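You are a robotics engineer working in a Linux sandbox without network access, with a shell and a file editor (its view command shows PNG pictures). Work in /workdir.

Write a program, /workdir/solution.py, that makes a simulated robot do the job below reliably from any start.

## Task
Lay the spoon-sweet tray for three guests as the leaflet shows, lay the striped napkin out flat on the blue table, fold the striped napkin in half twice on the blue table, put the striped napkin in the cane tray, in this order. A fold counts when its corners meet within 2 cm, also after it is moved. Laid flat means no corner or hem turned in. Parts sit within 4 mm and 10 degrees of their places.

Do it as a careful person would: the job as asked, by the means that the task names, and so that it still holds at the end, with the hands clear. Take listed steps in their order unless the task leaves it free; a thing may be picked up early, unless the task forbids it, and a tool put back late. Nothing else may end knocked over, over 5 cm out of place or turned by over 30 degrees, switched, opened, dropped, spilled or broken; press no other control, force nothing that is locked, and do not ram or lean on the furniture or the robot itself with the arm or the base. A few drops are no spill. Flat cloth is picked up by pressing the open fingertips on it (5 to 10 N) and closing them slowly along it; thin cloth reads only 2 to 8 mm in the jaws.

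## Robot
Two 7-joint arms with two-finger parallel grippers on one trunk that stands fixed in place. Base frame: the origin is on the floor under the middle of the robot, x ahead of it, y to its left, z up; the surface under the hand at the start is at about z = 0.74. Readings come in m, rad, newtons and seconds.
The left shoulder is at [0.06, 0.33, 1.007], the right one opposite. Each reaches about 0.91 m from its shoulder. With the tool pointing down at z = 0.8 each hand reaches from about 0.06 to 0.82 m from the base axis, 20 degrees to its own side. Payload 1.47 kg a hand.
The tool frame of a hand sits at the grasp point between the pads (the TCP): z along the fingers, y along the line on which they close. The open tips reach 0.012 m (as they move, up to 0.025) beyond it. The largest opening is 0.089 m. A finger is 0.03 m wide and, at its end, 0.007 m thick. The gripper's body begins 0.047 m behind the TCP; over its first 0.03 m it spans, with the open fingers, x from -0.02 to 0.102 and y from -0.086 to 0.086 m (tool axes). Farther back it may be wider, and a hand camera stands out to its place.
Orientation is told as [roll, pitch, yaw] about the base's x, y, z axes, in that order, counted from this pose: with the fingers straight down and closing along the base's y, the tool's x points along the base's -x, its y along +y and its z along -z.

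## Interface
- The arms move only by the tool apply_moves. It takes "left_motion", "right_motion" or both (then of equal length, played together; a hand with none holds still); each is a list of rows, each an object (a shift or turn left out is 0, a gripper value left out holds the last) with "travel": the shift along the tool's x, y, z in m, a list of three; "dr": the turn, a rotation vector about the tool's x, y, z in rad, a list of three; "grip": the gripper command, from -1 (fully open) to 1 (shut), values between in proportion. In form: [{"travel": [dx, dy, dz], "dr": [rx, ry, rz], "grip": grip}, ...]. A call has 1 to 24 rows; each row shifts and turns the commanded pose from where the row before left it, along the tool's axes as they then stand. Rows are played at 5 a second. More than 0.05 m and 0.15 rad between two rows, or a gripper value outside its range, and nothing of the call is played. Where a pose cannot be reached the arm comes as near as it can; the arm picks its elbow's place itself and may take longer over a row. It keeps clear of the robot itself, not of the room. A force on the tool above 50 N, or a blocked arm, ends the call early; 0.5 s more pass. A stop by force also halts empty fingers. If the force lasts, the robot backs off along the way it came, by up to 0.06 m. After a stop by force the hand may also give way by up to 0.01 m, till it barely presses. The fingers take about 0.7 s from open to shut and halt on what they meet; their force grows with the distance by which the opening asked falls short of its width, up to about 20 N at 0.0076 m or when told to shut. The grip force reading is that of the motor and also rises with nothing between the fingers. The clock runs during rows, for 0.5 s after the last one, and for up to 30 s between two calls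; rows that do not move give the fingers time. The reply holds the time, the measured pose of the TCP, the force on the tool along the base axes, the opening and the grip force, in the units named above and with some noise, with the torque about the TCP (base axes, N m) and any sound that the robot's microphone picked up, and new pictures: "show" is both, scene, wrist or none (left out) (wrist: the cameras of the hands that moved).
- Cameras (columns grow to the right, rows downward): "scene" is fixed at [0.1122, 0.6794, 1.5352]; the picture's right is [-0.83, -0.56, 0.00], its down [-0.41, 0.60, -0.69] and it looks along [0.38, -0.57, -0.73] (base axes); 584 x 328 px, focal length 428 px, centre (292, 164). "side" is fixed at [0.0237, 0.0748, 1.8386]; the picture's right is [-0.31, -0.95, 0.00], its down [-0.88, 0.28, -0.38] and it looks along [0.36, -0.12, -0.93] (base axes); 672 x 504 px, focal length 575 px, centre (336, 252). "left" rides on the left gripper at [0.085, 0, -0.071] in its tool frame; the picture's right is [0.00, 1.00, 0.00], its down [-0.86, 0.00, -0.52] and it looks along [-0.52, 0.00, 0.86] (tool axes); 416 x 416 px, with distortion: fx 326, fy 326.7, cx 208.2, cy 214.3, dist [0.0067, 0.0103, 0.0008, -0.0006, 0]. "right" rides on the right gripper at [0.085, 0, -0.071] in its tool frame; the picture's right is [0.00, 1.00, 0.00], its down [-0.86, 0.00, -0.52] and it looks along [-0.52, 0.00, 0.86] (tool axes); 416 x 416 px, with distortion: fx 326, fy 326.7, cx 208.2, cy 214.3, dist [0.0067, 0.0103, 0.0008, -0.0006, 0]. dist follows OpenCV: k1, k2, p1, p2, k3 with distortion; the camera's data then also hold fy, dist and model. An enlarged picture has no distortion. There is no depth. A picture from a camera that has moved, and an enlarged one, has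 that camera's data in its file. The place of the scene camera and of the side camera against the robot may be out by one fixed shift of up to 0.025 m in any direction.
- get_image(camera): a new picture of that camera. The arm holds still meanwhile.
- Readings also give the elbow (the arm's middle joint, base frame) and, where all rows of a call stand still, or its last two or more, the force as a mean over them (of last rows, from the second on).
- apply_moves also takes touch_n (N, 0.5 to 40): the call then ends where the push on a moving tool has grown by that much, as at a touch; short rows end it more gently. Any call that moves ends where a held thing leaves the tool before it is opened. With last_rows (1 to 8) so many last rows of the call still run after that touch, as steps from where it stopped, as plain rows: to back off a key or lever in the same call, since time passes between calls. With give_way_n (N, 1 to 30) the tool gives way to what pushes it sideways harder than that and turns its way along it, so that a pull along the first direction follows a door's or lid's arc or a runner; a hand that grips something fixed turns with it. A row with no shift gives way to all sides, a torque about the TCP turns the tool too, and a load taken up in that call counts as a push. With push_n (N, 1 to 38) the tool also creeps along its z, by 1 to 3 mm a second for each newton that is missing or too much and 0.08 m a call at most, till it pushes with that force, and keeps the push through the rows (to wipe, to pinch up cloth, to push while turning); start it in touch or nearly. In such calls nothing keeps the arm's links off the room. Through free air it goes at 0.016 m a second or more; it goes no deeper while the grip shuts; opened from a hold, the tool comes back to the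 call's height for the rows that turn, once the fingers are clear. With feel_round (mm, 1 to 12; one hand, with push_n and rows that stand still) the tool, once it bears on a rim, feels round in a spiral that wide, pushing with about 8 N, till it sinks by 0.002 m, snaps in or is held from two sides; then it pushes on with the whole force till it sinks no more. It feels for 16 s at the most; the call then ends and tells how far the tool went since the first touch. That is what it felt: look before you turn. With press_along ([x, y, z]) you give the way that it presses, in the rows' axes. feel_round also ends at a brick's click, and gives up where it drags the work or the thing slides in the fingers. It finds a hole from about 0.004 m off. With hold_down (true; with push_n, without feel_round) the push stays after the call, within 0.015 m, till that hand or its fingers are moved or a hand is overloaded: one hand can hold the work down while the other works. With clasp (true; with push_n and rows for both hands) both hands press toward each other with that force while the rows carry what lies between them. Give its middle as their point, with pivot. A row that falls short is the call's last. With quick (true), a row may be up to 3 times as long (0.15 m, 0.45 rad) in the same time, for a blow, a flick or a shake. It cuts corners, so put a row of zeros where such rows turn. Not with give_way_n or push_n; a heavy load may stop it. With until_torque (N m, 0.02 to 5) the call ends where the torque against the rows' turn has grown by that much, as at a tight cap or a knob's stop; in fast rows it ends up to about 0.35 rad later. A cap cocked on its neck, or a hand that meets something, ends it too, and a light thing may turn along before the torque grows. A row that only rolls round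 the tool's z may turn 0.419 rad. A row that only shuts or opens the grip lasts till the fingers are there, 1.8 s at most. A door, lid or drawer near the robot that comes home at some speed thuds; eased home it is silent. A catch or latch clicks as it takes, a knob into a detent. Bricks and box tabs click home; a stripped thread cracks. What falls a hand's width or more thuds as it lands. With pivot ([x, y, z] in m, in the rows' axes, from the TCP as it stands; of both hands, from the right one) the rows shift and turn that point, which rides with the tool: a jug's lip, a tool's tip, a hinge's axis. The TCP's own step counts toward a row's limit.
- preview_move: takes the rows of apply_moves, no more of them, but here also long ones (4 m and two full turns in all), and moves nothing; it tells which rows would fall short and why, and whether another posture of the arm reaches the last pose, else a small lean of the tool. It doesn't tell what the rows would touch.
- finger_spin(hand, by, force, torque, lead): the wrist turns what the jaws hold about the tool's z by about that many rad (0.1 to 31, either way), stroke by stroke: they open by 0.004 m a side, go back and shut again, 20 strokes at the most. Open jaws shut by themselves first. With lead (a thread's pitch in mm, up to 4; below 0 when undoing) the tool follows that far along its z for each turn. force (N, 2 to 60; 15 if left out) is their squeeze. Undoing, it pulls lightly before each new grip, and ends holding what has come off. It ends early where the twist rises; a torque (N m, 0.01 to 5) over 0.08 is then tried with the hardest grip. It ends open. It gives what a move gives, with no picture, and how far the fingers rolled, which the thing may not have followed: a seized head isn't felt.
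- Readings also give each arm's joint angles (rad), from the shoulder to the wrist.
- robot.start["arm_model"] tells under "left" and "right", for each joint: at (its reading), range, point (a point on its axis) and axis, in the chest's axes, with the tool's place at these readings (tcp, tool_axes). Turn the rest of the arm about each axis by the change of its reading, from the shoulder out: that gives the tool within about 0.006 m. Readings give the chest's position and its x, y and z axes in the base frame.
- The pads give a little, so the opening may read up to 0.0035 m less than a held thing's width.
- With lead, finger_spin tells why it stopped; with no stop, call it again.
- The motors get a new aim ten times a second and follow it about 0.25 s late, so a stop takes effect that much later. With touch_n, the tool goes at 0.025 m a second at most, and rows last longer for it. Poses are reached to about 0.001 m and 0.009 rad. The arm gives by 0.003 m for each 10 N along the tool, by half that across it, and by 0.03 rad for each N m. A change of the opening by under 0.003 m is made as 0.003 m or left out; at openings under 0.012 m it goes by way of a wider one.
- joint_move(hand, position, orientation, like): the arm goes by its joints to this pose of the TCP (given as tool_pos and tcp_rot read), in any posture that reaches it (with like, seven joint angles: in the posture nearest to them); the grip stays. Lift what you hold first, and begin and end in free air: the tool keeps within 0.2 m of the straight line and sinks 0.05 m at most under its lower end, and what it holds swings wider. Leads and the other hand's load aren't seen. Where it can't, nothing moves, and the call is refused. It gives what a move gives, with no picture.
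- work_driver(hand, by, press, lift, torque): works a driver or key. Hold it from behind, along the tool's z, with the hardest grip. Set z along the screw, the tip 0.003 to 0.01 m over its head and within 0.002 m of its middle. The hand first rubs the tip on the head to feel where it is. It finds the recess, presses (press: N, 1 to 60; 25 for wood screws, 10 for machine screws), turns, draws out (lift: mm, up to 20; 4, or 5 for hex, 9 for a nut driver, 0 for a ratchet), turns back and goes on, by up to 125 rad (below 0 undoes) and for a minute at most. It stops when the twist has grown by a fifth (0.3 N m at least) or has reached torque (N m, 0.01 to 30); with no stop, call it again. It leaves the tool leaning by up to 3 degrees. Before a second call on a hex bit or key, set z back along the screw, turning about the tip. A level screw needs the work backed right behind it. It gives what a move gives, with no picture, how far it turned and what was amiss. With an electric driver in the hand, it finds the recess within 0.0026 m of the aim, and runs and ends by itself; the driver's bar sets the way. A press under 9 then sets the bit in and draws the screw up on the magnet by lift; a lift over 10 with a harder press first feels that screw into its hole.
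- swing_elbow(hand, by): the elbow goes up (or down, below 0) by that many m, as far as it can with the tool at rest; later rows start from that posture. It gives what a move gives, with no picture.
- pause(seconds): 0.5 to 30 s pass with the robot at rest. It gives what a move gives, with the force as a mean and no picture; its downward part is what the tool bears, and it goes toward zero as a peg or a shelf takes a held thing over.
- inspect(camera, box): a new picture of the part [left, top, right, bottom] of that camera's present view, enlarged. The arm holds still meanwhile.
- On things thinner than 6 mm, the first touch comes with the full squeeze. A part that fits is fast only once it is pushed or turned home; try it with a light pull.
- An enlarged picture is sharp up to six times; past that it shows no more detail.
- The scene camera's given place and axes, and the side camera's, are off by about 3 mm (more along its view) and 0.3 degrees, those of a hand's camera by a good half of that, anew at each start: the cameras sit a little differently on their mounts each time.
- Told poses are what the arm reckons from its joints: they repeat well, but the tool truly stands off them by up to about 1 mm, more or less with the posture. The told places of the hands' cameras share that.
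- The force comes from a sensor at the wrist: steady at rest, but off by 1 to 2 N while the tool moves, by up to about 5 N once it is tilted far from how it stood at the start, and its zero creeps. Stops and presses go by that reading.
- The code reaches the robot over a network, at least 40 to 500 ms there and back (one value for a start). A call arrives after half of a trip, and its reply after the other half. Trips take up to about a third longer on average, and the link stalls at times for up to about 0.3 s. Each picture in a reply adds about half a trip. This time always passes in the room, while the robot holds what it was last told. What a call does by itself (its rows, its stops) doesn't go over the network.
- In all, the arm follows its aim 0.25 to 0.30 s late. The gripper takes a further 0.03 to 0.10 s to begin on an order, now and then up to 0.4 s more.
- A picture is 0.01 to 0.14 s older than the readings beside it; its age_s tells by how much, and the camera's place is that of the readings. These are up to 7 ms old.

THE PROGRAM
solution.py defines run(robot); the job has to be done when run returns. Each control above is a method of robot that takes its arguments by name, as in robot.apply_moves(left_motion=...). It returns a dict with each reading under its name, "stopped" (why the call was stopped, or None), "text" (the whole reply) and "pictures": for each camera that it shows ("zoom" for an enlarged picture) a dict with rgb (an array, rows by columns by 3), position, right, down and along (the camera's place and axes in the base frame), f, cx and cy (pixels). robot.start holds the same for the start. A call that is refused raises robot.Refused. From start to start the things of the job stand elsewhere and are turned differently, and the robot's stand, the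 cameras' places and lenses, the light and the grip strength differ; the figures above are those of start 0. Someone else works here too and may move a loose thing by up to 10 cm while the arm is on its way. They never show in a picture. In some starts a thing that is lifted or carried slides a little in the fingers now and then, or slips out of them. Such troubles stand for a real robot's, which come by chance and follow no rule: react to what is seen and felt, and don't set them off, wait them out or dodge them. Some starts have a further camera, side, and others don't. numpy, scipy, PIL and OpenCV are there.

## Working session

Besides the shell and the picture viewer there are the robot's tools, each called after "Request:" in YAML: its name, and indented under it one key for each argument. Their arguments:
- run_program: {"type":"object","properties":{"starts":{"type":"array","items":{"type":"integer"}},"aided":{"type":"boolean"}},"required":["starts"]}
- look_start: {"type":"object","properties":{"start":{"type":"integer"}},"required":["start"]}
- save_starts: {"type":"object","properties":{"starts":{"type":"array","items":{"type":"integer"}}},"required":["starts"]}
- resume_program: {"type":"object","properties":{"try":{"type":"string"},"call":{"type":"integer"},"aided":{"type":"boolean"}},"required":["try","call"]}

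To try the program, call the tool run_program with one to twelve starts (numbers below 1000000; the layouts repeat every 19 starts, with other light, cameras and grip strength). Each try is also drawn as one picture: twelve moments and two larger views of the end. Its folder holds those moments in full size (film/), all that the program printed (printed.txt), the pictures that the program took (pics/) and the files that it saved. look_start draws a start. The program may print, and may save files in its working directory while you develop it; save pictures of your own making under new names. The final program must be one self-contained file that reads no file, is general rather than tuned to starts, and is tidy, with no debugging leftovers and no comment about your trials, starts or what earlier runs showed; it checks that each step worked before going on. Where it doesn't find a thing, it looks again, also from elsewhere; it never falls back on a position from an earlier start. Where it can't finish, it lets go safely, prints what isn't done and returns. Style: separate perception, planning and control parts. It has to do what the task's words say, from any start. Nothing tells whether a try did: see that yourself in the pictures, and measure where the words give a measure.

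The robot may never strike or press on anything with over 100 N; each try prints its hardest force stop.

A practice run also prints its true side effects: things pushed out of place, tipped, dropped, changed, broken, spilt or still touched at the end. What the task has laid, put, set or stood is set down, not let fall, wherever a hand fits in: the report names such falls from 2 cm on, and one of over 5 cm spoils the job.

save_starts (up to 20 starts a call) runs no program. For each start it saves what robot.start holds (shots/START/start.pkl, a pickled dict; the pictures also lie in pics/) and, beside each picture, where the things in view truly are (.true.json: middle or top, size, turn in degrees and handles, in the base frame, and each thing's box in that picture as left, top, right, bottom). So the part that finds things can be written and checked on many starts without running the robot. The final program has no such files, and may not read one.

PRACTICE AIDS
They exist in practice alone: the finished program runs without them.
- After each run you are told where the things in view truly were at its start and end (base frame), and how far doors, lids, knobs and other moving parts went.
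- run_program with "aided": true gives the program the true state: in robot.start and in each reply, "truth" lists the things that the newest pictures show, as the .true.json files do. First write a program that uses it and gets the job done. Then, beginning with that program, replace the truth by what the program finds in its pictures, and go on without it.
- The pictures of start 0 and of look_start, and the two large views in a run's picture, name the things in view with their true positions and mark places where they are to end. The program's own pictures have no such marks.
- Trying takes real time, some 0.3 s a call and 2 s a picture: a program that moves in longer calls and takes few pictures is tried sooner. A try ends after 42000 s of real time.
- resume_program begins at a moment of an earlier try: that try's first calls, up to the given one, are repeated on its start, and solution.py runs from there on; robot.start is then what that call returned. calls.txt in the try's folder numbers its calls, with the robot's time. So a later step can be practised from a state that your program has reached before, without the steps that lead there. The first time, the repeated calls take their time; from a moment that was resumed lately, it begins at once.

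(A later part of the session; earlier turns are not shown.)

```bash
cd /workdir && cat dev/p2b_napkin.py dev/p9_run.py dev/xe.py dev/debug.py
```

```text
NAPKIN_SIDE = 0.27
NAPKIN = Kind("napkin", (NAPKIN_SIDE / 2, NAPKIN_SIDE / 2), 0.0, 0.002, period=np.pi / 2)
STRIPE_FROM_HEM = {True: 0.0445, False: 0.032}
REDNESS = np.array([1.0, -1.0, 0.0])


def is_cloth(colour):
    return colour @ WARMTH > 0.3


def patch(xs, ys):
    return np.array(list(itertools.product(np.atleast_1d(xs), np.atleast_1d(ys))))


@dataclass
class Tip:
    """A place where the napkin's outline juts out: the way it points, the angle that the outline turns by,
    and how much it looks like one of the napkin's own corners."""
    xy: np.ndarray
    outward: np.ndarray
    turn: float
    likeness: float


class Cloth:
    """The napkin as views from above show it: the patch of warm colour on the table that has the most red in it."""

    def __init__(self, views, grid, scene):
        self.grid = grid
        in_picture = colour_field(views, grid, 0.001, lambda colour: 1) > 0
        views = [view.without(scene.solids()) for view in views]
        warm = colour_field(views, grid, 0.001, is_cloth) * (scene.table.gap(grid.xy) < -0.002)
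        self.red = colour_field(views, grid, 0.001, lambda colour: np.clip((colour @ REDNESS - 0.5) / 0.4, 0, 1))
        labels, count = ndimage.label(ndimage.binary_opening(warm > 0.5, iterations=2))
        reds = ndimage.sum_labels(self.red, labels, np.arange(1, count + 2))
        self.mask = ndimage.binary_fill_holes(labels == reds.argmax() + 1)
        self.share = self.mask.sum() * (grid.cell / NAPKIN_SIDE) ** 2
        self.found = self.share > 0.08
        self.whole = self.found and in_picture[ndimage.binary_dilation(self.mask, iterations=3)].all()
        if self.found:
            self.centre = grid.xy[self.mask].mean(0)
            self.outline = grid.xy[self.mask & ~ndimage.binary_erosion(self.mask)]

    def covers(self, points):
        return self.grid.read(self.mask, points)

    def box(self):
        """The smallest rectangle round the napkin."""
        centre, size, angle = cv2.minAreaRect(self.outline.astype(np.float32))
        return Thing(Kind("napkin", np.array(size) / 2, 0.0, 0.004), np.array(centre), np.radians(angle))

    def corners(self):
        """The outline's four outermost points, counterclockwise."""
        ways = heading(self.box().yaw + (np.arange(4) + 0.5) * np.pi / 2)
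        return self.outline[(self.outline @ ways).argmax(0)]

    def tips(self):
        """The places that stay outermost over a wide range of directions, counterclockwise."""
        ways = heading(np.arange(120) * np.pi / 60)
        outermost, tips = self.outline[(self.outline @ ways).argmax(0)], []
        close = np.linalg.norm(outermost[:, None] - outermost, axis=-1) < 0.008
        while close.sum(1).max() >= 8:
            group = close[close.sum(1).argmax()].copy()
            outward = unit(ways[:, group].sum(1))
            xy = self.outline[(self.outline @ outward).argmax()]
            tips.append(Tip(xy, outward, group.sum() * np.pi / 60, self.corner_likeness(xy)))
            close[group] = close[:, group] = False
        return sorted(tips, key=lambda tip: bearing(tip.outward))

    def corner_likeness(self, xy):
        """How well two hems at a right angle, with the first stripe at its proper distance, fit at a point."""
        spots = xy + patch((-0.002, 0, 0.002), (-0.002, 0, 0.002))
        angles, short, best = np.arange(0, 2 * np.pi, 0.06), np.linspace(0.003, 0.024, 6), 0.0
        cloth, red = self.mask.astype(np.float32), self.red
        for red_hem, mirror in itertools.product((True, False), (1, -1)):
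            stripe = STRIPE_FROM_HEM[red_hem]
            long = np.linspace(0.003, stripe + 0.005, 10)
            tests = [(1 - cloth, patch(short - 0.004, (-0.003, -0.007))), (1 - cloth, patch((-0.003, -0.007), long - 0.004)),
                     (cloth, patch(short, 0.002)), (cloth, patch(0.002, long)),
                     (cloth - red, patch(short[:4], np.linspace(0.008, stripe - 0.01, 4))),
                     (red, patch(short[:4], (stripe - 0.003, stripe + 0.003))),
                     (0.3 + 0.7 * red if red_hem else 1 - red, patch(short, 0.0015))]
            axes = np.stack([heading(angles).T, mirror * heading(angles + np.pi / 2).T], 1)
            shares = [self.grid.read(layer, spots[:, None, None] + points @ axes).mean(-1) for layer, points in tests]
            best = max(best, np.prod(shares, 0).max())
        return best

    def misshape(self, sides):
        """How far the napkin is from a rectangle with these sides, in its sides, diagonals and hems."""
        corners = self.corners()
        edges = np.roll(corners, -1, 0) - corners
        lengths = np.linalg.norm(edges, axis=1)
        off = min(np.abs(lengths - np.tile(order, 2)).max() for order in (sides, sides[::-1]))
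        skew = abs(dist(corners[0], corners[2]) - dist(corners[1], corners[3])) / 2
        normals = edges @ turn2(np.pi / 2) / lengths[:, None]
        bulge = np.abs(((self.outline[:, None] - corners) * normals).sum(-1).max(1)).max()
        return max(off, skew, 1.5 * bulge)

    def agrees_with(self, view, scene):
        """Whether a closer view still shows the napkin's edge where it was."""
        colour, seen = view.without(scene.solids()).sample(lifted(self.grid.xy, 0.001))
        inside = ndimage.distance_transform_edt(self.mask) - ndimage.distance_transform_edt(~self.mask)
        band = seen & (np.abs(np.abs(inside * self.grid.cell) - 0.012) < 0.005) & (scene.table.gap(self.grid.xy) < -0.005)
        return band.sum() < 300 or (is_cloth(colour) == self.mask)[band].mean() > 0.85


def run(robot):
    bench = Bench(robot)
    try:
        bench.survey()
        TrayLayer(bench).lay()
        for hand in HANDS:
            bench.park(hand)
    except Trouble as trouble:
        print("Not done:", trouble)

VS = [dict(along=True, tilt=(0.7, 0.7)), dict(along=False, tilt=(0.7, 0.0))]
def run(robot):
    V = ticket(); OPT.update(VS[V % len(VS)], watch=True); note('VARIANT', OPT); robot.tag = 'cloth'
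    B = Bench(robot); B.survey(); N = NapkinFolder(B)
    try:
        N.make_room(); cloth = N.spread(); note('FLAT')
        for tilt in OPT['tilt']: cloth = N.fold(cloth, tilt)
    except (Trouble, Setback) as t: note('TROUBLE', t)

# ---- debug wrapper (not in the final program)
import pickle as _pk, time as _time, builtins as _bi, traceback as _tb
_log = open('log.txt', 'w'); _T0 = _time.time()
def note(*a):
    if a and a[0] == 'HANG':
        if OPT.get('watch'):
            r = a[1]; A = Arms(r); A.readings = r.last; m = (A.pose('left').p + A.pose('right').p) / 2 - [0, 0, 0.14]; p = _SPY[0].start0
            d = m - p['position']; u = p['cx'] + p['f'] * (d @ p['right']) / (d @ p['along']); v = p['cy'] + p['f'] * (d @ p['down']) / (d @ p['along'])
            try: r.inspect(camera='scene', box=[int(max(u - 85, 0)), int(max(v - 85, 0)), int(min(u + 85, 584)), int(min(v + 85, 328))]); note('SNAP hang', r.n)
            except Exception as e: note(e)
        return
    if a and a[0] == 'CLOTH':
        c = a[1]; t = [t for t in _SPY[0].truth or [] if t['name'] == 'striped napkin']; C = np.array(t[0]['own_corners']) if t else None
        return note('SNAP view', a[2], 'share %.2f' % c.share, 'mis', [round(1000 * c.misshape(s)) for s in ((.27, .27), (.27, .135), (.135, .135))],
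                    *(['T', t[0]['lies_open'], [round(dist(C[i], C[j]) * 1000) for i, j in ((0, 1), (1, 2), (2, 3), (3, 0), (0, 2), (1, 3))], 'z', np.round((C[:, 2] - .74) * 1000).astype(int)] if t else []))
    with np.printoptions(precision=4, suppress=True, linewidth=200):
        _bi.print(*[round(x, 4) if isinstance(x, float) else x for x in a], file=_log); _log.flush()
Pose.__repr__ = lambda s: 'P(%.4f %.4f h%.4f y%.2f l%.2f,%.2f)' % (s.p[0], s.p[1], s.p[2]-TABLE_Z, s.yaw, *s.lean)
class Spy:
    def __init__(s, robot):
        s._r = robot; s.start = robot.start; s.Refused = robot.Refused; s.n = 0; s.last = robot.start; s.truth = robot.start.get('truth'); s.tag = ''; s.start0 = robot.start.get('pictures', {}).get('scene')
    def __getattr__(s, name):
        f = getattr(s._r, name)
        def call(**kw):
            rep = f(**kw); s.n += 1
            import sys
            fr = sys._getframe(1); chain = []
            while fr and len(chain) < 9: chain.append(fr.f_code.co_name); fr = fr.f_back
            chain = [c for c in chain if c not in ('play', 'follow', 'go', 'picture', 'run', '_run', '<module>', '_run_code', '_run_module_as_main','<listcomp>','<genexpr>')][:3]
            if 'time_s' in rep:
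                s.last = rep; A = Arms(s); A.readings = rep
                hs = [h for h in HANDS if h + '_motion' in kw or kw.get('hand') == h] or (list(HANDS) if name == 'pause' else [])
                ex = [l[:30]+'..'+l[-80:] if 'reach' in l else l[:75] for l in rep['text'].split('\n') if not l.startswith(('time_s','left_','right_','chest','left joints','right joints','stops so'))]
                ex = ['touch' if 'force on the tool changed' in e else e for e in ex]
                note('  #%d t%.0f/%.0f %s' % (s.n, rep['time_s'], _time.time()-_T0, '<'.join(chain)), *['%s %r F%s w%.4f g%.0f' % (h[0].upper(), A.pose(h), str(rep[h+'_ft_force']).replace(' ',''), rep[h+'_width'], rep[h+'_grip_force']) for h in hs], *ex)
            for k, p in rep.get('pictures', {}).items():
                s.truth = rep.get('truth')
                _pk.dump(dict(p, truth=rep.get('truth'), camera=kw.get('camera'), box=kw.get('box'), readings={a: b for a, b in s.last.items() if a.startswith(('left_', 'right_', 'time'))}, chain=chain), open('c%03d.pkl' % s.n, 'wb'))
                nap = [t for t in rep.get('truth') or [] if t['name'] == 'striped napkin']
                note('  #%d pic %s %s' % (s.n, kw.get('camera'), '<'.join(chain)), *([str(nap[0]['own_corners']).replace(' ',''), nap[0]['lies_open']] if nap and s.tag == 'cloth' else []))
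            return rep
        return call
_refresh = Scene.refresh
def _spy_refresh(self, view, thing, held=()):
    masked = view.without([o for o in (*self.upright(), *held) if o is not thing]); before = (thing.xy, thing.yaw)
    r = _refresh(self, view, thing, held)
    n = _SPY[0].n; _pk.dump(dict(n=n, kind=thing.kind.name, before=before, after=(thing.xy, thing.yaw), lift=thing.lift, clear=np.packbits(masked.clear), eye=view.eye, axes=view.axes, ok=r), open('f%03d_%s.pk' % (n, thing.kind.name[-4:]), 'wb'))
    return r
Scene.refresh = _spy_refresh
_align = Scene.align_tray
def _spy_align(self, view, landmark, held):
    masked = view.without([*self.upright(), held]); b = self.tray.xy; r = _align(self, view, landmark, held); n = _SPY[0].n
    _pk.dump(dict(n=n, kind=landmark.kind.name, radius=landmark.kind.radius, before=(landmark.xy, landmark.yaw), after=(landmark.xy + self.tray.xy - b, landmark.yaw), lift=0, clear=np.packbits(masked.clear), eye=view.eye, axes=view.axes, ok=r), open('f%03d_align.pk' % n, 'wb'))
    return r
Scene.align_tray = _spy_align
_SPY = []
_run = run
def run(robot):
    try:
        _SPY.append(Spy(robot)); return _run(_SPY[0])
    except Exception:
        note(_tb.format_exc()); raise

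Tip.__repr__ = lambda s: 'Tip(%.3f %.3f t%.1f l%.2f)' % (*s.xy, s.turn, s.likeness)
Line.__repr__ = lambda s: 'Line(%.3f %.3f y%.2f s%.3f h%.3f t%.1f)' % (*s.middle, s.yaw, s.span, s.height, s.tilt)
def ticket():
    import os
    for i in range(100):
        try: os.close(os.open('/workdir/dev/tickets/%d' % i, os.O_CREAT | os.O_EXCL)); return i
        except FileExistsError: pass
def save(name, *things):
    _pk.dump(things, open(name, 'wb'))
```

```bash
cd /workdir && cat dev/p1_geometry.py dev/p4_control.py
```

```text
"""Lays the spoon-sweet tray, then spreads, folds and stows the striped napkin."""
import copy
import itertools
from dataclasses import dataclass, field, replace

import cv2
import numpy as np
from scipy import ndimage, optimize
from scipy.spatial.transform import Rotation

# ======================================================================================
# Geometry
# ======================================================================================

TABLE_Z = 0.74
HANDS = ("left", "right")
SHOULDER = {"left": np.array([0.06, 0.33, 1.007]), "right": np.array([0.06, -0.33, 1.007])}
TOOL_DOWN = np.diag([-1.0, 1.0, -1.0])
CAMERA_AT = np.array([0.085, 0.0, -0.071])
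CAMERA_PITCH = 0.543
MAX_OPENING = 0.0887
UP = np.array([0.0, 0.0, 1.0])


class Trouble(Exception):
    """A step that cannot be completed."""


def wrap(angle, period=2 * np.pi):
    return (angle + period / 2) % period - period / 2


def unit(v):
    v = np.asarray(v, float)
    return v / max(np.linalg.norm(v), 1e-12)


def heading(angle):
    return np.array([np.cos(angle), np.sin(angle)])


def bearing(v):
    return float(np.arctan2(v[1], v[0]))


def turn2(angle):
    c, s = np.cos(angle), np.sin(angle)
    return np.array([[c, -s], [s, c]])


def dist(a, b):
    return float(np.linalg.norm(np.asarray(a, float) - np.asarray(b, float)))


def lifted(xy, height):
    """Table points raised to a height over the table top."""
    xy = np.asarray(xy, float)[..., :2]
    z = np.broadcast_to(TABLE_Z + np.asarray(height, float), xy.shape[:-1])
    return np.concatenate([xy, z[..., None]], -1)


def rotation(vector):
    return cv2.Rodrigues(np.asarray(vector, float))[0]


class Pose:
    """A tool pose: place, turn about the vertical, and the way the fingers lean from straight down."""

    def __init__(self, p, yaw=0.0, lean=(0.0, 0.0)):
        self.p, self.yaw, self.lean = np.array(p, float), float(yaw), np.array(lean, float)
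        self.R = rotation([self.lean[1], -self.lean[0], 0.0]) @ rotation([0.0, 0.0, self.yaw]) @ TOOL_DOWN

    @staticmethod
    def from_axes(p, R, near_yaw):
        z = R[:, 2]
        lean = unit(z[:2]) * np.arctan2(np.hypot(z[0], z[1]), -z[2])
        upright = rotation([lean[1], -lean[0], 0.0]).T @ R @ TOOL_DOWN
        return Pose(p, near_yaw + wrap(bearing(upright[:, 0]) - near_yaw), lean)

    @property
    def xy(self):
        return self.p[:2]

    @property
    def height(self):
        return self.p[2] - TABLE_Z

    def at(self, p):
        return Pose(p, self.yaw, self.lean)

    def moved(self, xy=(0.0, 0.0), up=0.0):
        return self.at(self.p + [xy[0], xy[1], up])

    def at_height(self, height):
        return self.at(lifted(self.p, height))

    def mix(self, other, t):
        return Pose(self.p + (other.p - self.p) * t, self.yaw + (other.yaw - self.yaw) * t,
                    self.lean + (other.lean - self.lean) * t)


def arm_links(hand, pose):
    """With the elbow up: the wrist's place from the shoulder, and the ways of the forearm and of the link after it."""
    z = pose.R[:, 2]
    flange = pose.p - 0.247 * z - SHOULDER[hand]
    out = unit([flange[0], flange[1], 0.0])
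    link = unit(out - (out @ z) * z)
    for _ in range(4):
        wrist = flange - 0.076 * link
        span = np.linalg.norm(wrist)
        ahead = wrist / span
        upward = unit(UP - ahead[2] * ahead)
        dip = np.arccos(np.clip((0.3512 ** 2 + span ** 2 - 0.2977 ** 2) / (2 * 0.3512 * span), -1, 1)) + 0.2225
        forearm = np.cos(dip) * ahead - np.sin(dip) * upward
        link = unit(forearm - (forearm @ z) * z)
    return wrist, forearm, link


def arm_posture(hand, pose):
    """The distance from shoulder to wrist, the wrist's bend, and the tool's turn on the wrist."""
    wrist, forearm, link = arm_links(hand, pose)
    bend = np.arccos(np.clip(forearm @ pose.R[:, 2], -1, 1)) * np.sign(link[:2] @ wrist[:2])
    turn = np.arctan2(link @ -pose.R[:, 1], link @ -pose.R[:, 0]) % (2 * np.pi)
    return np.linalg.norm(wrist), bend, turn


def arms_apart(poses):
    """The room between the two forearms, wrists and hands."""
    points, radii = [], np.array([0.055] * 7 + [0.05, 0.045, 0.025])
    for hand in HANDS:
        pose, (wrist, forearm, _) = poses[hand], arm_links(hand, poses[hand])
        points.append(np.vstack([SHOULDER[hand] + wrist - np.outer((0.28, 0.21, 0.14, 0.07, 0.0), forearm),
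                                 pose.p - np.outer((0.247, 0.18, 0.12, 0.07), pose.R[:, 2]), pose.p + pose.R @ CAMERA_AT]))
    return (np.linalg.norm(points[0][:, None] - points[1], axis=-1) - radii[:, None] - radii).min()


def reach_margin(hand, pose):
    """Positive where the arm takes the pose with room to spare; roughly in metres."""
    span, bend, turn = arm_posture(hand, pose)
    return min(0.638 - span, span - 0.165, 0.1 * (bend - 0.2), 0.1 * (np.pi - 0.35 - abs(turn - np.pi)))


def wound(hand, pose):
    """The same pose, with its yaw counted on the branch that the wrist's last joint can follow."""
    ahead = bearing(pose.p - 0.2 * pose.R[:, 2] - SHOULDER[hand])
    near = ahead + arm_posture(hand, pose)[2]
    return Pose(pose.p, near + wrap(pose.yaw - near), pose.lean)


def viewing_pose(target, distance, yaw, slant, row=0.0):
    """The tool pose whose camera sees a point from that distance, `slant` off the vertical toward `yaw`,
    `row` rad above the picture's middle."""
    pose = Pose([0, 0, 0], yaw, heading(yaw) * (slant + row - CAMERA_PITCH))
    sight = np.append(heading(yaw) * np.sin(slant), -np.cos(slant))
    return pose.at(np.asarray(target, float) - distance * sight - pose.R @ CAMERA_AT)


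def tip_length(opening):
    """How far the fingertips reach beyond the TCP."""
    return float(np.interp(opening, [0.0, 0.02, 0.04, 0.05, 0.062, 0.075, MAX_OPENING],
                           [0.0248, 0.025, 0.024, 0.0228, 0.0208, 0.0175, 0.012]))

# ======================================================================================
# Control
# ======================================================================================

ROW_TIME = 0.2
ROWS_PER_CALL = 24
ROW_TURN = 0.14


def grip_command(opening):
    return float(np.clip(1 - 2 * opening / MAX_OPENING, -1, 1))


class Arms:
    """Moves the hands along straight stretches and keeps the newest readings."""

    def __init__(self, robot):
        self.robot = robot
        self.readings = robot.start

    def pose(self, hand):
        p = np.array(self.readings[hand + "_tool_pos"])
        R = Rotation.from_euler("xyz", self.readings[hand + "_tcp_rot"]).as_matrix() @ TOOL_DOWN
        last_joint = self.readings[hand + "_joint angles"][6] * (1 if hand == "left" else -1)
        return Pose.from_axes(p, R, bearing(p - 0.2 * R[:, 2] - SHOULDER[hand]) + np.pi + last_joint)

    def opening(self, hand):
        return self.readings[hand + "_width"]

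    def squeeze(self, hand):
        return self.readings[hand + "_grip_force"]

    def force(self, hand):
        return np.array(self.readings[hand + "_ft_force"])

    def play(self, rows, **options):
        """Plays rows and tells how the call ended: done, touch, lost, short or blocked."""
        self.readings = self.robot.apply_moves(**{hand + "_motion": r for hand, r in rows.items()}, **options)
        stopped = self.readings["stopped"]
        if stopped:
            return "touch" if "as was asked" in stopped else "lost" if "held" in stopped else "blocked"
        return "short" if "out of reach" in self.readings["text"] else "done"

    def rows(self, ways, speed, opening=None):
        """Rows of equal number that take each hand through its poses."""
        tracks = {hand: [self.pose(hand)] for hand in ways}
        for goals in zip(*ways.values()):
            goals = {hand: wound(hand, goal) for hand, goal in zip(ways, goals)}
            steps = 1
            for hand, b in goals.items():
                a = tracks[hand][-1]
                steps = max(steps, dist(a.p, b.p) / (speed * ROW_TIME),
                            (abs(b.yaw - a.yaw) + dist(a.lean, b.lean)) / ROW_TURN)
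            steps = int(np.ceil(steps))
            for hand, b in goals.items():
                a = tracks[hand][-1]
                tracks[hand] += [a.mix(b, (i + 1) / steps) for i in range(steps)]
        grip = {} if opening is None else {"grip": grip_command(opening)}
        return {hand: [dict(grip, travel=(a.R.T @ (b.p - a.p)).tolist(),
                            dr=Rotation.from_matrix(a.R.T @ b.R).as_rotvec().tolist())
                       for a, b in zip(track, track[1:])] for hand, track in tracks.items()}

    def follow(self, ways, speed=0.22, opening=None, **options):
        rows = self.rows(ways, speed, opening)
        count = len(next(iter(rows.values())))
        for first in range(0, count, ROWS_PER_CALL):
            outcome = self.play({hand: r[first:first + ROWS_PER_CALL] for hand, r in rows.items()}, **options)
            if outcome != "done":
                return outcome
        return "done"

    def go(self, hand, *poses, **options):
        return self.follow({hand: poses}, **options)

    def settle(self, hand, pose, point=(0.0, 0.0, 0.0), tolerance=0.0004):
        """Takes out what the joints' friction leaves of a move, judged at a point that rides with the tool."""
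        for _ in range(4):
            now = self.pose(hand)
            off = pose.p + pose.R @ point - now.p - now.R @ point
            if np.linalg.norm(off * [1, 1, 0.3]) < tolerance:
                break
            self.go(hand, now.at(now.p + off))

    def set_opening(self, hands, opening, rows=2, **options):
        """Opens or shuts the jaws evenly over a number of rows."""
        ramps = {hand: np.linspace(grip_command(self.opening(hand)), grip_command(opening), rows + 1)[1:]
                 for hand in hands}
        return self.play({hand: [{"grip": float(g)} for g in ramp] for hand, ramp in ramps.items()}, **options)

    def rest(self, seconds=0.5):
        self.readings = self.robot.pause(seconds=seconds)

    def raise_elbow(self, hand):
        """Swings the elbow back over the line from shoulder to hand if it has drifted aside."""
        pose = self.pose(hand)
        ahead = unit((pose.p - 0.247 * pose.R[:, 2] - SHOULDER[hand])[:2])
        elbow = np.array(self.readings[hand + "_elbow"]) - SHOULDER[hand]
        if abs(ahead[0] * elbow[1] - ahead[1] * elbow[0]) > 0.06:
            try:
                self.readings = self.robot.swing_elbow(hand=hand, by=0.15)
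            except self.robot.Refused:
                pass

    def picture(self, hand):
        return self.robot.get_image(camera=hand)["pictures"][hand]


class Setback(Exception):
    """An attempt that failed in a way that another one may mend."""


def persist(complaint, step, *arguments, attempts=6):
    """Repeats a step after each setback, and gives up with the complaint in the end."""
    for _ in range(attempts):
        try:
            return step(*arguments)
        except Setback as setback:
            note('SETBACK', setback)
            reason = setback
    raise Trouble(f"{complaint}: {reason}")


class Bench:
    """The arms, their cameras and the scene: looking, and getting about."""

    def __init__(self, robot):
        self.arms, self.scene = Arms(robot), Scene()
        self.mounts = {hand: np.zeros(6) for hand in HANDS}
        self.calibrated = set()

    def look(self, hand):
        return View(self.arms.picture(hand), hand, self.arms.pose(hand), self.arms.opening(hand), self.mounts[hand])

    def travel(self, hand, goal, opening=None, load=np.zeros((0, 3)), solids=None):
        """Takes a hand, with the points of its load, over whatever stands in between."""
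        start = self.arms.pose(hand)
        body = np.vstack([hand_points(self.arms.opening(hand) if opening is None else opening), load])
        route = plan_route(hand, start, goal, body, self.scene.solids() if solids is None else solids)
        if opening is not None and route[0].height > start.height + 0.005:
            self.arms.go(hand, route[0])
        outcome = self.arms.go(hand, *route, opening=opening)
        if outcome == "short":
            self.arms.raise_elbow(hand)
            outcome = self.arms.go(hand, *route[-2:])
        return outcome

    def park(self, hand):
        if dist(self.arms.pose(hand).p, PARKED[hand].p) > 0.02:
            self.travel(hand, PARKED[hand])

    def take_turn(self, hand):
        """Clears the table for one hand."""
        self.park(HANDS[hand == "left"])

    def survey(self):
        """Looks the whole table over with both hands, from other places again while something is missing."""
        arms, views = self.arms, []
        arms.follow({hand: [arms.pose(hand).at_height(0.36)] for hand in HANDS})
        arms.follow({hand: [survey_pose(hand, SURVEY_SPOTS[hand][0], 0.1)] for hand in HANDS}, opening=MAX_OPENING)
        for shift, slant in ((0.0, 0.1), (0.06, -0.1)):
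            for hand in HANDS:
                arms.raise_elbow(hand)
                for spot in SURVEY_SPOTS[hand]:
                    arms.go(hand, survey_pose(hand, np.add(spot, shift), slant))
                    views.append(self.look(hand))
                arms.go(hand, PARKED[hand])
            if self.scene.survey(views[-10:]):
                break
        note('survey', [(t.kind.name, t.xy, round(t.yaw, 2), round(getattr(t, 'match', 0), 2)) for t in self.scene.standing()])
        return views

    def calibrate(self, hand, tray):
        """Finds how a hand's camera truly sits, from views of a tray with the tool turned on the spot."""
        if hand in self.calibrated:
            return
        views = []
        for pose in calibration_poses(hand, tray, self.scene.solids()):
            self.travel(hand, pose, MAX_OPENING)
            view, before = self.look(hand), tray.xy
            if self.scene.refresh(view, tray):
                views = (views if dist(before, tray.xy) < 0.009 else []) + [view.without(self.scene.upright())]
        if len(views) >= 3:
            found = fit(views, tray, (0.008, 0.004, 0.002, 0.002), mount=self.mounts[hand])
            tray.xy, tray.yaw = found.xy, found.yaw
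            self.calibrated.add(hand)
            note('mount', hand, self.mounts[hand] * 1000, found.score)
```

```bash
cd /workdir && cat dev/p5_tray.py dev/p3_planning.py
```

```text
HOVER = 0.095
PROBES = [np.array(step) * (0.0016, 0.002) for step in sorted(
    itertools.product(range(-4, 5), range(-2, 3)), key=lambda step: np.hypot(step[0], 1.7 * step[1]))][:23]


@dataclass
class Hold:
    """A part in the jaws: where its foot and its outline are in the tool's frame."""
    part: Thing
    plan: Transfer
    grasp: Pose
    foot: np.ndarray
    outline: np.ndarray


class TrayLayer:
    """Sets the jar, the glasses, the dishes and the forks into the serving tray."""

    def __init__(self, bench):
        self.bench, self.arms, self.scene = bench, bench.arms, bench.scene

    def lay(self):
        for kind in (JAR, GLASS, DISH):
            for place in POCKETS[kind.name]:
                persist(f"a {kind.name} is not in its pocket", self.seat_part, kind, place)
        for slot in self.fork_order():
            persist("a fork is not in the rack", self.stand_fork, slot)

    def fork_order(self):
        """The rack's slots, beginning farthest from the camera, so that no fork hides the next slot."""
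        scene = self.scene
        plan = plan_transfer(scene.block_fork(SLOTS[1]), scene.rack_fork(SLOTS[1]), scene.solids())
        return sorted(SLOTS, key=lambda slot: -scene.rack_fork(slot).xy @ heading(plan.place.yaw))

    def seat_part(self, kind, place):
        scene = self.scene
        parts = [part for part in scene.loose if part.kind is kind]
        if not parts:
            self.bench.survey()
            raise Setback("it is not to be seen")
        part = min(parts, key=lambda part: (part.lift == 0, dist(part.xy, scene.tray.xy)))
        hold = self.pick(part, lambda: part, lambda: scene.seat(kind, place))
        scene.loose.remove(part)
        self.put(hold, lambda: scene.seat(kind, place))
        found = scene.seat(kind, place)
        seen = scene.refresh(self.bench.look(hold.plan.hand), found)
        note('SEATED', kind.name, (found.xy - scene.seat(kind, place).xy) * 1000, seen)
        if seen and dist(found.xy, scene.seat(kind, place).xy) > 0.004:
            scene.loose.append(found)
            raise Setback("it does not sit in it")
        scene.seated.append((kind, place))

    def stand_fork(self, slot):
        scene = self.scene
        if not scene.forks_in_block:
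            raise Trouble("a fork is not in the rack: none is left in the block")
        source = min(scene.forks_in_block, key=lambda slot: (slot == SLOTS[1], scene.block_fork(slot).xy[0]))
        hold = self.pick(scene.block, lambda: scene.block_fork(source), lambda: scene.rack_fork(slot))
        scene.forks_in_block.remove(source)
        self.put(hold, lambda: scene.rack_fork(slot))
        scene.forks_in_rack.append(slot)
        view = self.bench.look(hold.plan.hand)

    def hover_over(self, mark, part, goal):
        """Plans a part's transfer and brings the open hand over it, again if a close look shows things moved."""
        bench, scene = self.bench, self.scene
        grip = GRIPS[part().kind.name]
        for _ in range(4):
            plan = plan_transfer(part(), goal(), scene.solids())
            note('PLAN', part().kind.name, plan)
            planned = [thing.xy for thing in scene.standing()]
            bench.take_turn(plan.hand)
            bench.calibrate(plan.hand, scene.tray)
            bench.travel(plan.hand, plan.pick.moved(up=HOVER), grip.opening(grip.room_before))
            view = bench.look(plan.hand)
            if not scene.refresh(view, mark):
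                bench.survey()
                raise Setback("it is not where it was")
            for thing in scene.loose:
                if thing is not mark and dist(thing.xy, mark.xy) < 0.15 and view.sees(thing.corners()) > 0.8:
                    scene.refresh(view, thing)
            if max(dist(xy, thing.xy) for xy, thing in zip(planned, scene.standing())) < 0.012:
                return plan
        raise Setback("it is never found where it was last seen")

    def pick(self, mark, part, goal):
        """Grips a part, whose place follows from the `mark`; `part` and `goal` tell where they are now."""
        arms, plan = self.arms, self.hover_over(mark, part, goal)
        part, hand = part(), plan.hand
        grip = GRIPS[part.kind.name]
        yaw = plan.pick.yaw + (wrap(part.yaw - plan.pick.yaw, np.pi) if part.kind is FORK else 0)
        grasp = grasp_pose(part, yaw, plan.tilt)
        above = grasp.moved(up=part.kind.height - grip.tips_at + 0.006)
        arms.go(hand, above)
        arms.settle(hand, above, tolerance=0.001)
        if arms.go(hand, grasp, touch_n=8) != "done":
            arms.go(hand, grasp.moved(up=HOVER))
            raise Setback("the fingers met something")
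        arms.settle(hand, grasp)
        arms.set_opening([hand], max(grip.width - 0.009, 0), rows=5)
        if not grip.holds(arms.opening(hand)):
            self.let_go(hand, grip.opening(grip.room_before))
            raise Setback("the jaws missed it")
        grasp = arms.pose(hand)
        return Hold(part, plan, grasp, (lifted(part.xy, part.lift) - grasp.p) @ grasp.R * [1, 0, 1],
                    (part.corners() - grasp.p) @ grasp.R)

    def let_go(self, hand, opening):
        arms = self.arms
        arms.set_opening([hand], opening, rows=4)
        arms.go(hand, arms.pose(hand).moved(up=0.04), speed=0.08)
        arms.go(hand, arms.pose(hand).moved(up=HOVER - 0.04))

    def in_hand(self, hold):
        """The held part as it stands now."""
        pose = self.arms.pose(hold.plan.hand)
        foot = pose.p + pose.R @ hold.foot
        return Thing(hold.part.kind, foot[:2], pose.yaw, foot[2] - TABLE_Z)

    def check_hold(self, hold):
        hand = hold.plan.hand
        if not GRIPS[hold.part.kind.name].holds(self.arms.opening(hand)):
            self.bench.survey()
            raise Setback("it slipped from the fingers")

    def held_over(self, hold, goal, height, offset=(0.0, 0.0)):
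        """The pose that holds a part's foot at a height over its goal, offset along the tool's level axes."""
        yaw = hold.plan.place.yaw + (wrap(goal.yaw - hold.plan.place.yaw, np.pi) if goal.kind is FORK else 0)
        pose = Pose([0, 0, 0], yaw, heading(yaw) * hold.plan.tilt)
        return pose.at(lifted(goal.xy + turn2(yaw) @ offset, height) - pose.R @ hold.foot)

    def aim(self, hold, goal, rim):
        """Holds a part over its goal as a close look shows it; looks from higher up if the tray is not there."""
        bench, scene, hand = self.bench, self.scene, hold.plan.hand
        for rise in (0.13, 0.2, None):
            bench.travel(hand, self.held_over(hold, goal(), rim + 0.06), load=hold.outline)
            self.check_hold(hold)
            landmark = scene.rack() if goal().kind is FORK else Thing(POCKET[goal().kind.name], goal().xy)
            if scene.align_tray(bench.look(hand), landmark, self.in_hand(hold)) or not rise:
                return
            bench.travel(hand, self.held_over(hold, goal(), rim + rise), load=hold.outline)
            scene.refresh(bench.look(hand), scene.tray, [self.in_hand(hold)])

    def probe(self, hold, start, lowest):
        """Lowers a part from a pose until it touches. Gives its foot's height then, or None without a touch."""
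        arms, hand = self.arms, hold.plan.hand
        touched = arms.go(hand, start, touch_n=5) != "done"
        if not touched:
            arms.settle(hand, start, hold.foot)
            down = lowest - self.in_hand(hold).lift
            touched = arms.go(hand, arms.pose(hand).moved(up=down), speed=0.007, touch_n=3) != "done"
        self.check_hold(hold)
        return self.in_hand(hold).lift if touched else None

    def put(self, hold, goal):
        """Carries a part to its goal and lowers it, at places round about while it meets the rim.
        A part may have slid in the jaws, so a step between two touches tells the floor as well as its height does."""
        arms, hand, grip = self.arms, hold.plan.hand, GRIPS[hold.part.kind.name]
        rim, floor = RACK_TOP if hold.part.kind is FORK else CORK_TOP, goal().lift
        arms.go(hand, arms.pose(hand).moved(up=0.045), speed=0.08)
        self.check_hold(hold)
        offsets, touches, clear = list(PROBES), [], rim + 0.012
        for count in range(len(PROBES)):
            if not touches or count % 6 == 3:
                self.aim(hold, goal, rim)
            offset = offsets.pop(0)
            depth = self.probe(hold, self.held_over(hold, goal(), clear, offset), floor - 0.005)
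            note('DOWN', hold.part.kind.name, count, offset * 1000, depth or 0.0)
            if depth is None or depth > rim + 0.018:
                arms.go(hand, arms.pose(hand).moved(up=0.03), speed=0.05)
                offsets, touches = list(PROBES), []
                continue
            if depth < rim - 0.005 or any((rim - floor) / 2 < other - depth < rim - floor + 0.003 for other, _ in touches):
                return self.let_go(hand, grip.opening(grip.room_after))
            lower = [spot for other, spot in touches if depth - other > (rim - floor) / 2]
            offsets = lower[:1] + offsets
            touches = [(depth, offset)] + ([] if lower else touches)
            clear = depth + 0.004 + (rim - floor) * (depth < floor + 0.018)
            arms.go(hand, arms.pose(hand).moved(up=clear - depth), speed=0.05)
        self.put_back(hold)
        raise Setback("it does not go in")

    def put_back(self, hold):
        """Sets a part down where it was taken from."""
        part, hand, grip = hold.part, hold.plan.hand, GRIPS[hold.part.kind.name]
        self.bench.travel(hand, hold.grasp.moved(up=0.05), load=hold.outline)
        self.probe(hold, hold.grasp.moved(up=0.035), part.lift - 0.005)
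        self.let_go(hand, grip.opening(grip.room_after))
        if part.kind is FORK:
            self.scene.forks_in_block.insert(0, min(SLOTS, key=lambda slot: dist(self.scene.block.outward(slot), part.xy)))
        else:
            self.scene.loose.append(part)


# ======================================================================================
# Planning
# ======================================================================================

PARKED = {"left": Pose([0.25, 0.62, 1.10], 4.1), "right": Pose([0.25, -0.62, 1.10], 2.2)}
SURVEY_SPOTS = {"left": [(0.38, 0.32), (0.38, 0.08), (0.62, 0.08), (0.62, 0.32), (0.62, 0.55), (0.38, 0.55)],
                "right": [(0.38, -0.45), (0.62, -0.45), (0.62, -0.18), (0.38, -0.18)]}
TILTS = (0.0, -0.2, 0.2, -0.4, 0.4, -0.55)
TILT_COST = 5.0


@dataclass
class Grip:
    """How a kind is held: its width, the room left on each side before and after, and how high the fingertips are."""
    width: float
    room_before: float
    room_after: float
    tips_at: float

    def opening(self, room):
        return self.width + 2 * room

    def holds(self, opening):
        return abs(opening - self.width + 0.0015) < 0.004


GRIPS = {"jar": Grip(0.049, 0.008, 0.004, 0.032), "glass": Grip(0.0475, 0.008, 0.004, 0.047),
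         "dish": Grip(0.058, 0.007, 0.003, 0.018), "fork": Grip(0.0105, 0.01, 0.007, 0.072)}


def hand_points(opening):
    """Points on the outside of fingers, gripper, camera and wrist, in the tool's frame."""
    tip = tip_length(opening)
    points = [(x, side * min(opening / 2 + out, 0.086), tip - back) for side in (-1, 1) for x in (-0.015, 0, 0.015)
              for out, back in ((0, 0), (0.007, 0), (0.013, 0.01), (0.013, 0.025), (0.014, 0.04),
                                (0.022, 0.052), (0.034, 0.064), (0.048, 0.078))]
    points += [(x, y, -0.047) for x in (-0.022, 0, 0.022) for y in np.linspace(-0.05, 0.05, 5)]
    points += [(x, y, z) for x, z in ((-0.046, -0.07), (0.068, -0.06), (0.09, -0.052), (0.103, -0.075))
               for y in (-0.018, 0, 0.018)]
    points += [(*(0.055 * heading(angle)), z) for angle in np.arange(8) * np.pi / 4 for z in (-0.11, -0.17, -0.24)]
    return np.array(points)


def clearance(poses, body, solids):
    """For each pose, the least distance from points that ride with the tool to the solids."""
    points = np.array([pose.p + body @ pose.R.T for pose in poses])
    least = np.full(len(poses), 1.0)
    for solid in solids:
        if solid.gap(np.array([pose.xy for pose in poses])).min() > 0.2:
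            continue
        gap, over = solid.gap(points), points[..., 2] - TABLE_Z - solid.lift - solid.kind.height
        apart = np.hypot(np.maximum(gap, 0), np.maximum(over, 0)) + np.minimum(np.maximum(gap, over), 0)
        least = np.minimum(least, apart.min(1))
    return least


def apart_from(solids, thing):
    """The solids without the thing itself, what it stands on, and the forks in its row."""
    return [solid for solid in solids if solid.gap(thing.xy) > (0.05 if solid.kind is thing.kind is FORK else 0)]


def grasp_pose(thing, yaw, tilt):
    grip = GRIPS[thing.kind.name]
    rise = (tip_length(grip.width) if abs(tilt) < 0.3 or grip.tips_at < 0.02 else 0.018) * np.cos(tilt)
    rise += 0.015 * abs(np.sin(tilt)) * (grip.tips_at < 0.02)
    return Pose(lifted(thing.xy, thing.lift + grip.tips_at + rise), yaw, heading(yaw) * tilt)


def best_grasp(hand, thing, tilt, room, solids):
    """The cheapest way to have the open jaws around a thing, and its cost."""
    yaws = thing.yaw + np.arange(0, 2 * np.pi, np.pi if thing.kind is FORK else np.pi / 36)
    poses = [grasp_pose(thing, yaw, tilt) for yaw in yaws]
    reach = np.array([min(reach_margin(hand, pose), reach_margin(hand, pose.moved(up=0.11))) for pose in poses])
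    clear = clearance(poses, hand_points(GRIPS[thing.kind.name].opening(room)), apart_from(solids, thing))
    twist = np.array([abs(arm_posture(hand, pose)[2] - np.pi) for pose in poses])
    in_row = [solid.xy - thing.xy for solid in solids if solid.kind is thing.kind is FORK and dist(solid.xy, thing.xy) < 0.06]
    hidden = np.array([any(offset @ heading(yaw) < -0.01 for offset in in_row) for yaw in yaws])
    cost = (2e4 * np.maximum(0.015 - clear, 0) ** 2 + 50 * (clear < 0.001) + 40 * np.maximum(0.03 - reach, 0)
            + 1000 * (reach < 0) + 0.1 * twist + TILT_COST * abs(tilt) + 2 * hidden)
    return poses[cost.argmin()], cost.min()


@dataclass
class Transfer:
    hand: str
    tilt: float
    pick: Pose
    place: Pose
    cost: float


def plan_transfer(part, goal, solids, hands=HANDS):
    """Chooses the hand, its tilt, and how it stands at a part and at the part's goal."""
    grip, plans = GRIPS[part.kind.name], []
    for tilt in TILTS:
        if plans and min(plan.cost for plan in plans) < 2 * TILT_COST * abs(tilt):
            continue
        for hand in hands:
            pick, pick_cost = best_grasp(hand, part, tilt, grip.room_before, solids)
            place, place_cost = best_grasp(hand, goal, tilt, grip.room_after, apart_from(solids, part))
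            plans.append(Transfer(hand, tilt, pick, place, pick_cost + place_cost + 0.3 * (hand == "right")))
    return min(plans, key=lambda plan: plan.cost)


def plan_route(hand, start, goal, body, solids, margin=0.02):
    """Poses that lead up, across and down, no higher than the things in between ask for."""
    goal = wound(hand, goal)
    count = int(max(dist(start.xy, goal.xy) / 0.02, abs(goal.yaw - start.yaw) / 0.2)) + 2
    line = [start.mix(goal, t) for t in np.linspace(0, 1, count)]
    nearest = min(0.26, *(dist(pose.xy, SHOULDER[hand][:2]) for pose in (start, goal)))
    for i, pose in enumerate(line):
        out = pose.xy - SHOULDER[hand][:2]
        line[i] = pose.moved(unit(out) * max(nearest - np.linalg.norm(out), 0))
    height = min(start.height, goal.height)
    while height < 0.36 and clearance([pose.at_height(height) for pose in line], body, solids).min() < margin:
        height += 0.01
    first, last = max(start.height, height), max(goal.height, height)
    across = [line[i].at_height(first + (last - first) * i / (count - 1)) for i in (*range(0, count - 1, 6), count - 1)]
    return across + [goal]


def survey_pose(hand, spot, slant):
    return viewing_pose(lifted(spot, 0), 0.47, bearing(spot - SHOULDER[hand][:2]) + np.pi, slant, 0.08)


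def calibration_poses(hand, tray, solids):
    """Upright poses over the tray, at two heights and turned both ways."""
    out = tray.xy - SHOULDER[hand][:2]
    for radius, low in itertools.product(np.arange(min(np.linalg.norm(out), 0.68), 0.3, -0.01), (0.11, 0.15, 0.19)):
        spot = SHOULDER[hand][:2] + unit(out) * radius
        poses = [Pose(lifted(spot, low + rise), bearing(out) + turn * np.pi)
                 for turn, rise in ((0.5, 0.13), (0.5, 0.0), (1.0, 0.0), (1.5, 0.0), (1.5, 0.13))]
        if (min(reach_margin(hand, pose) for pose in poses) > 0.01
                and clearance(poses, hand_points(MAX_OPENING), solids).min() > 0.015):
            break
    return poses
```

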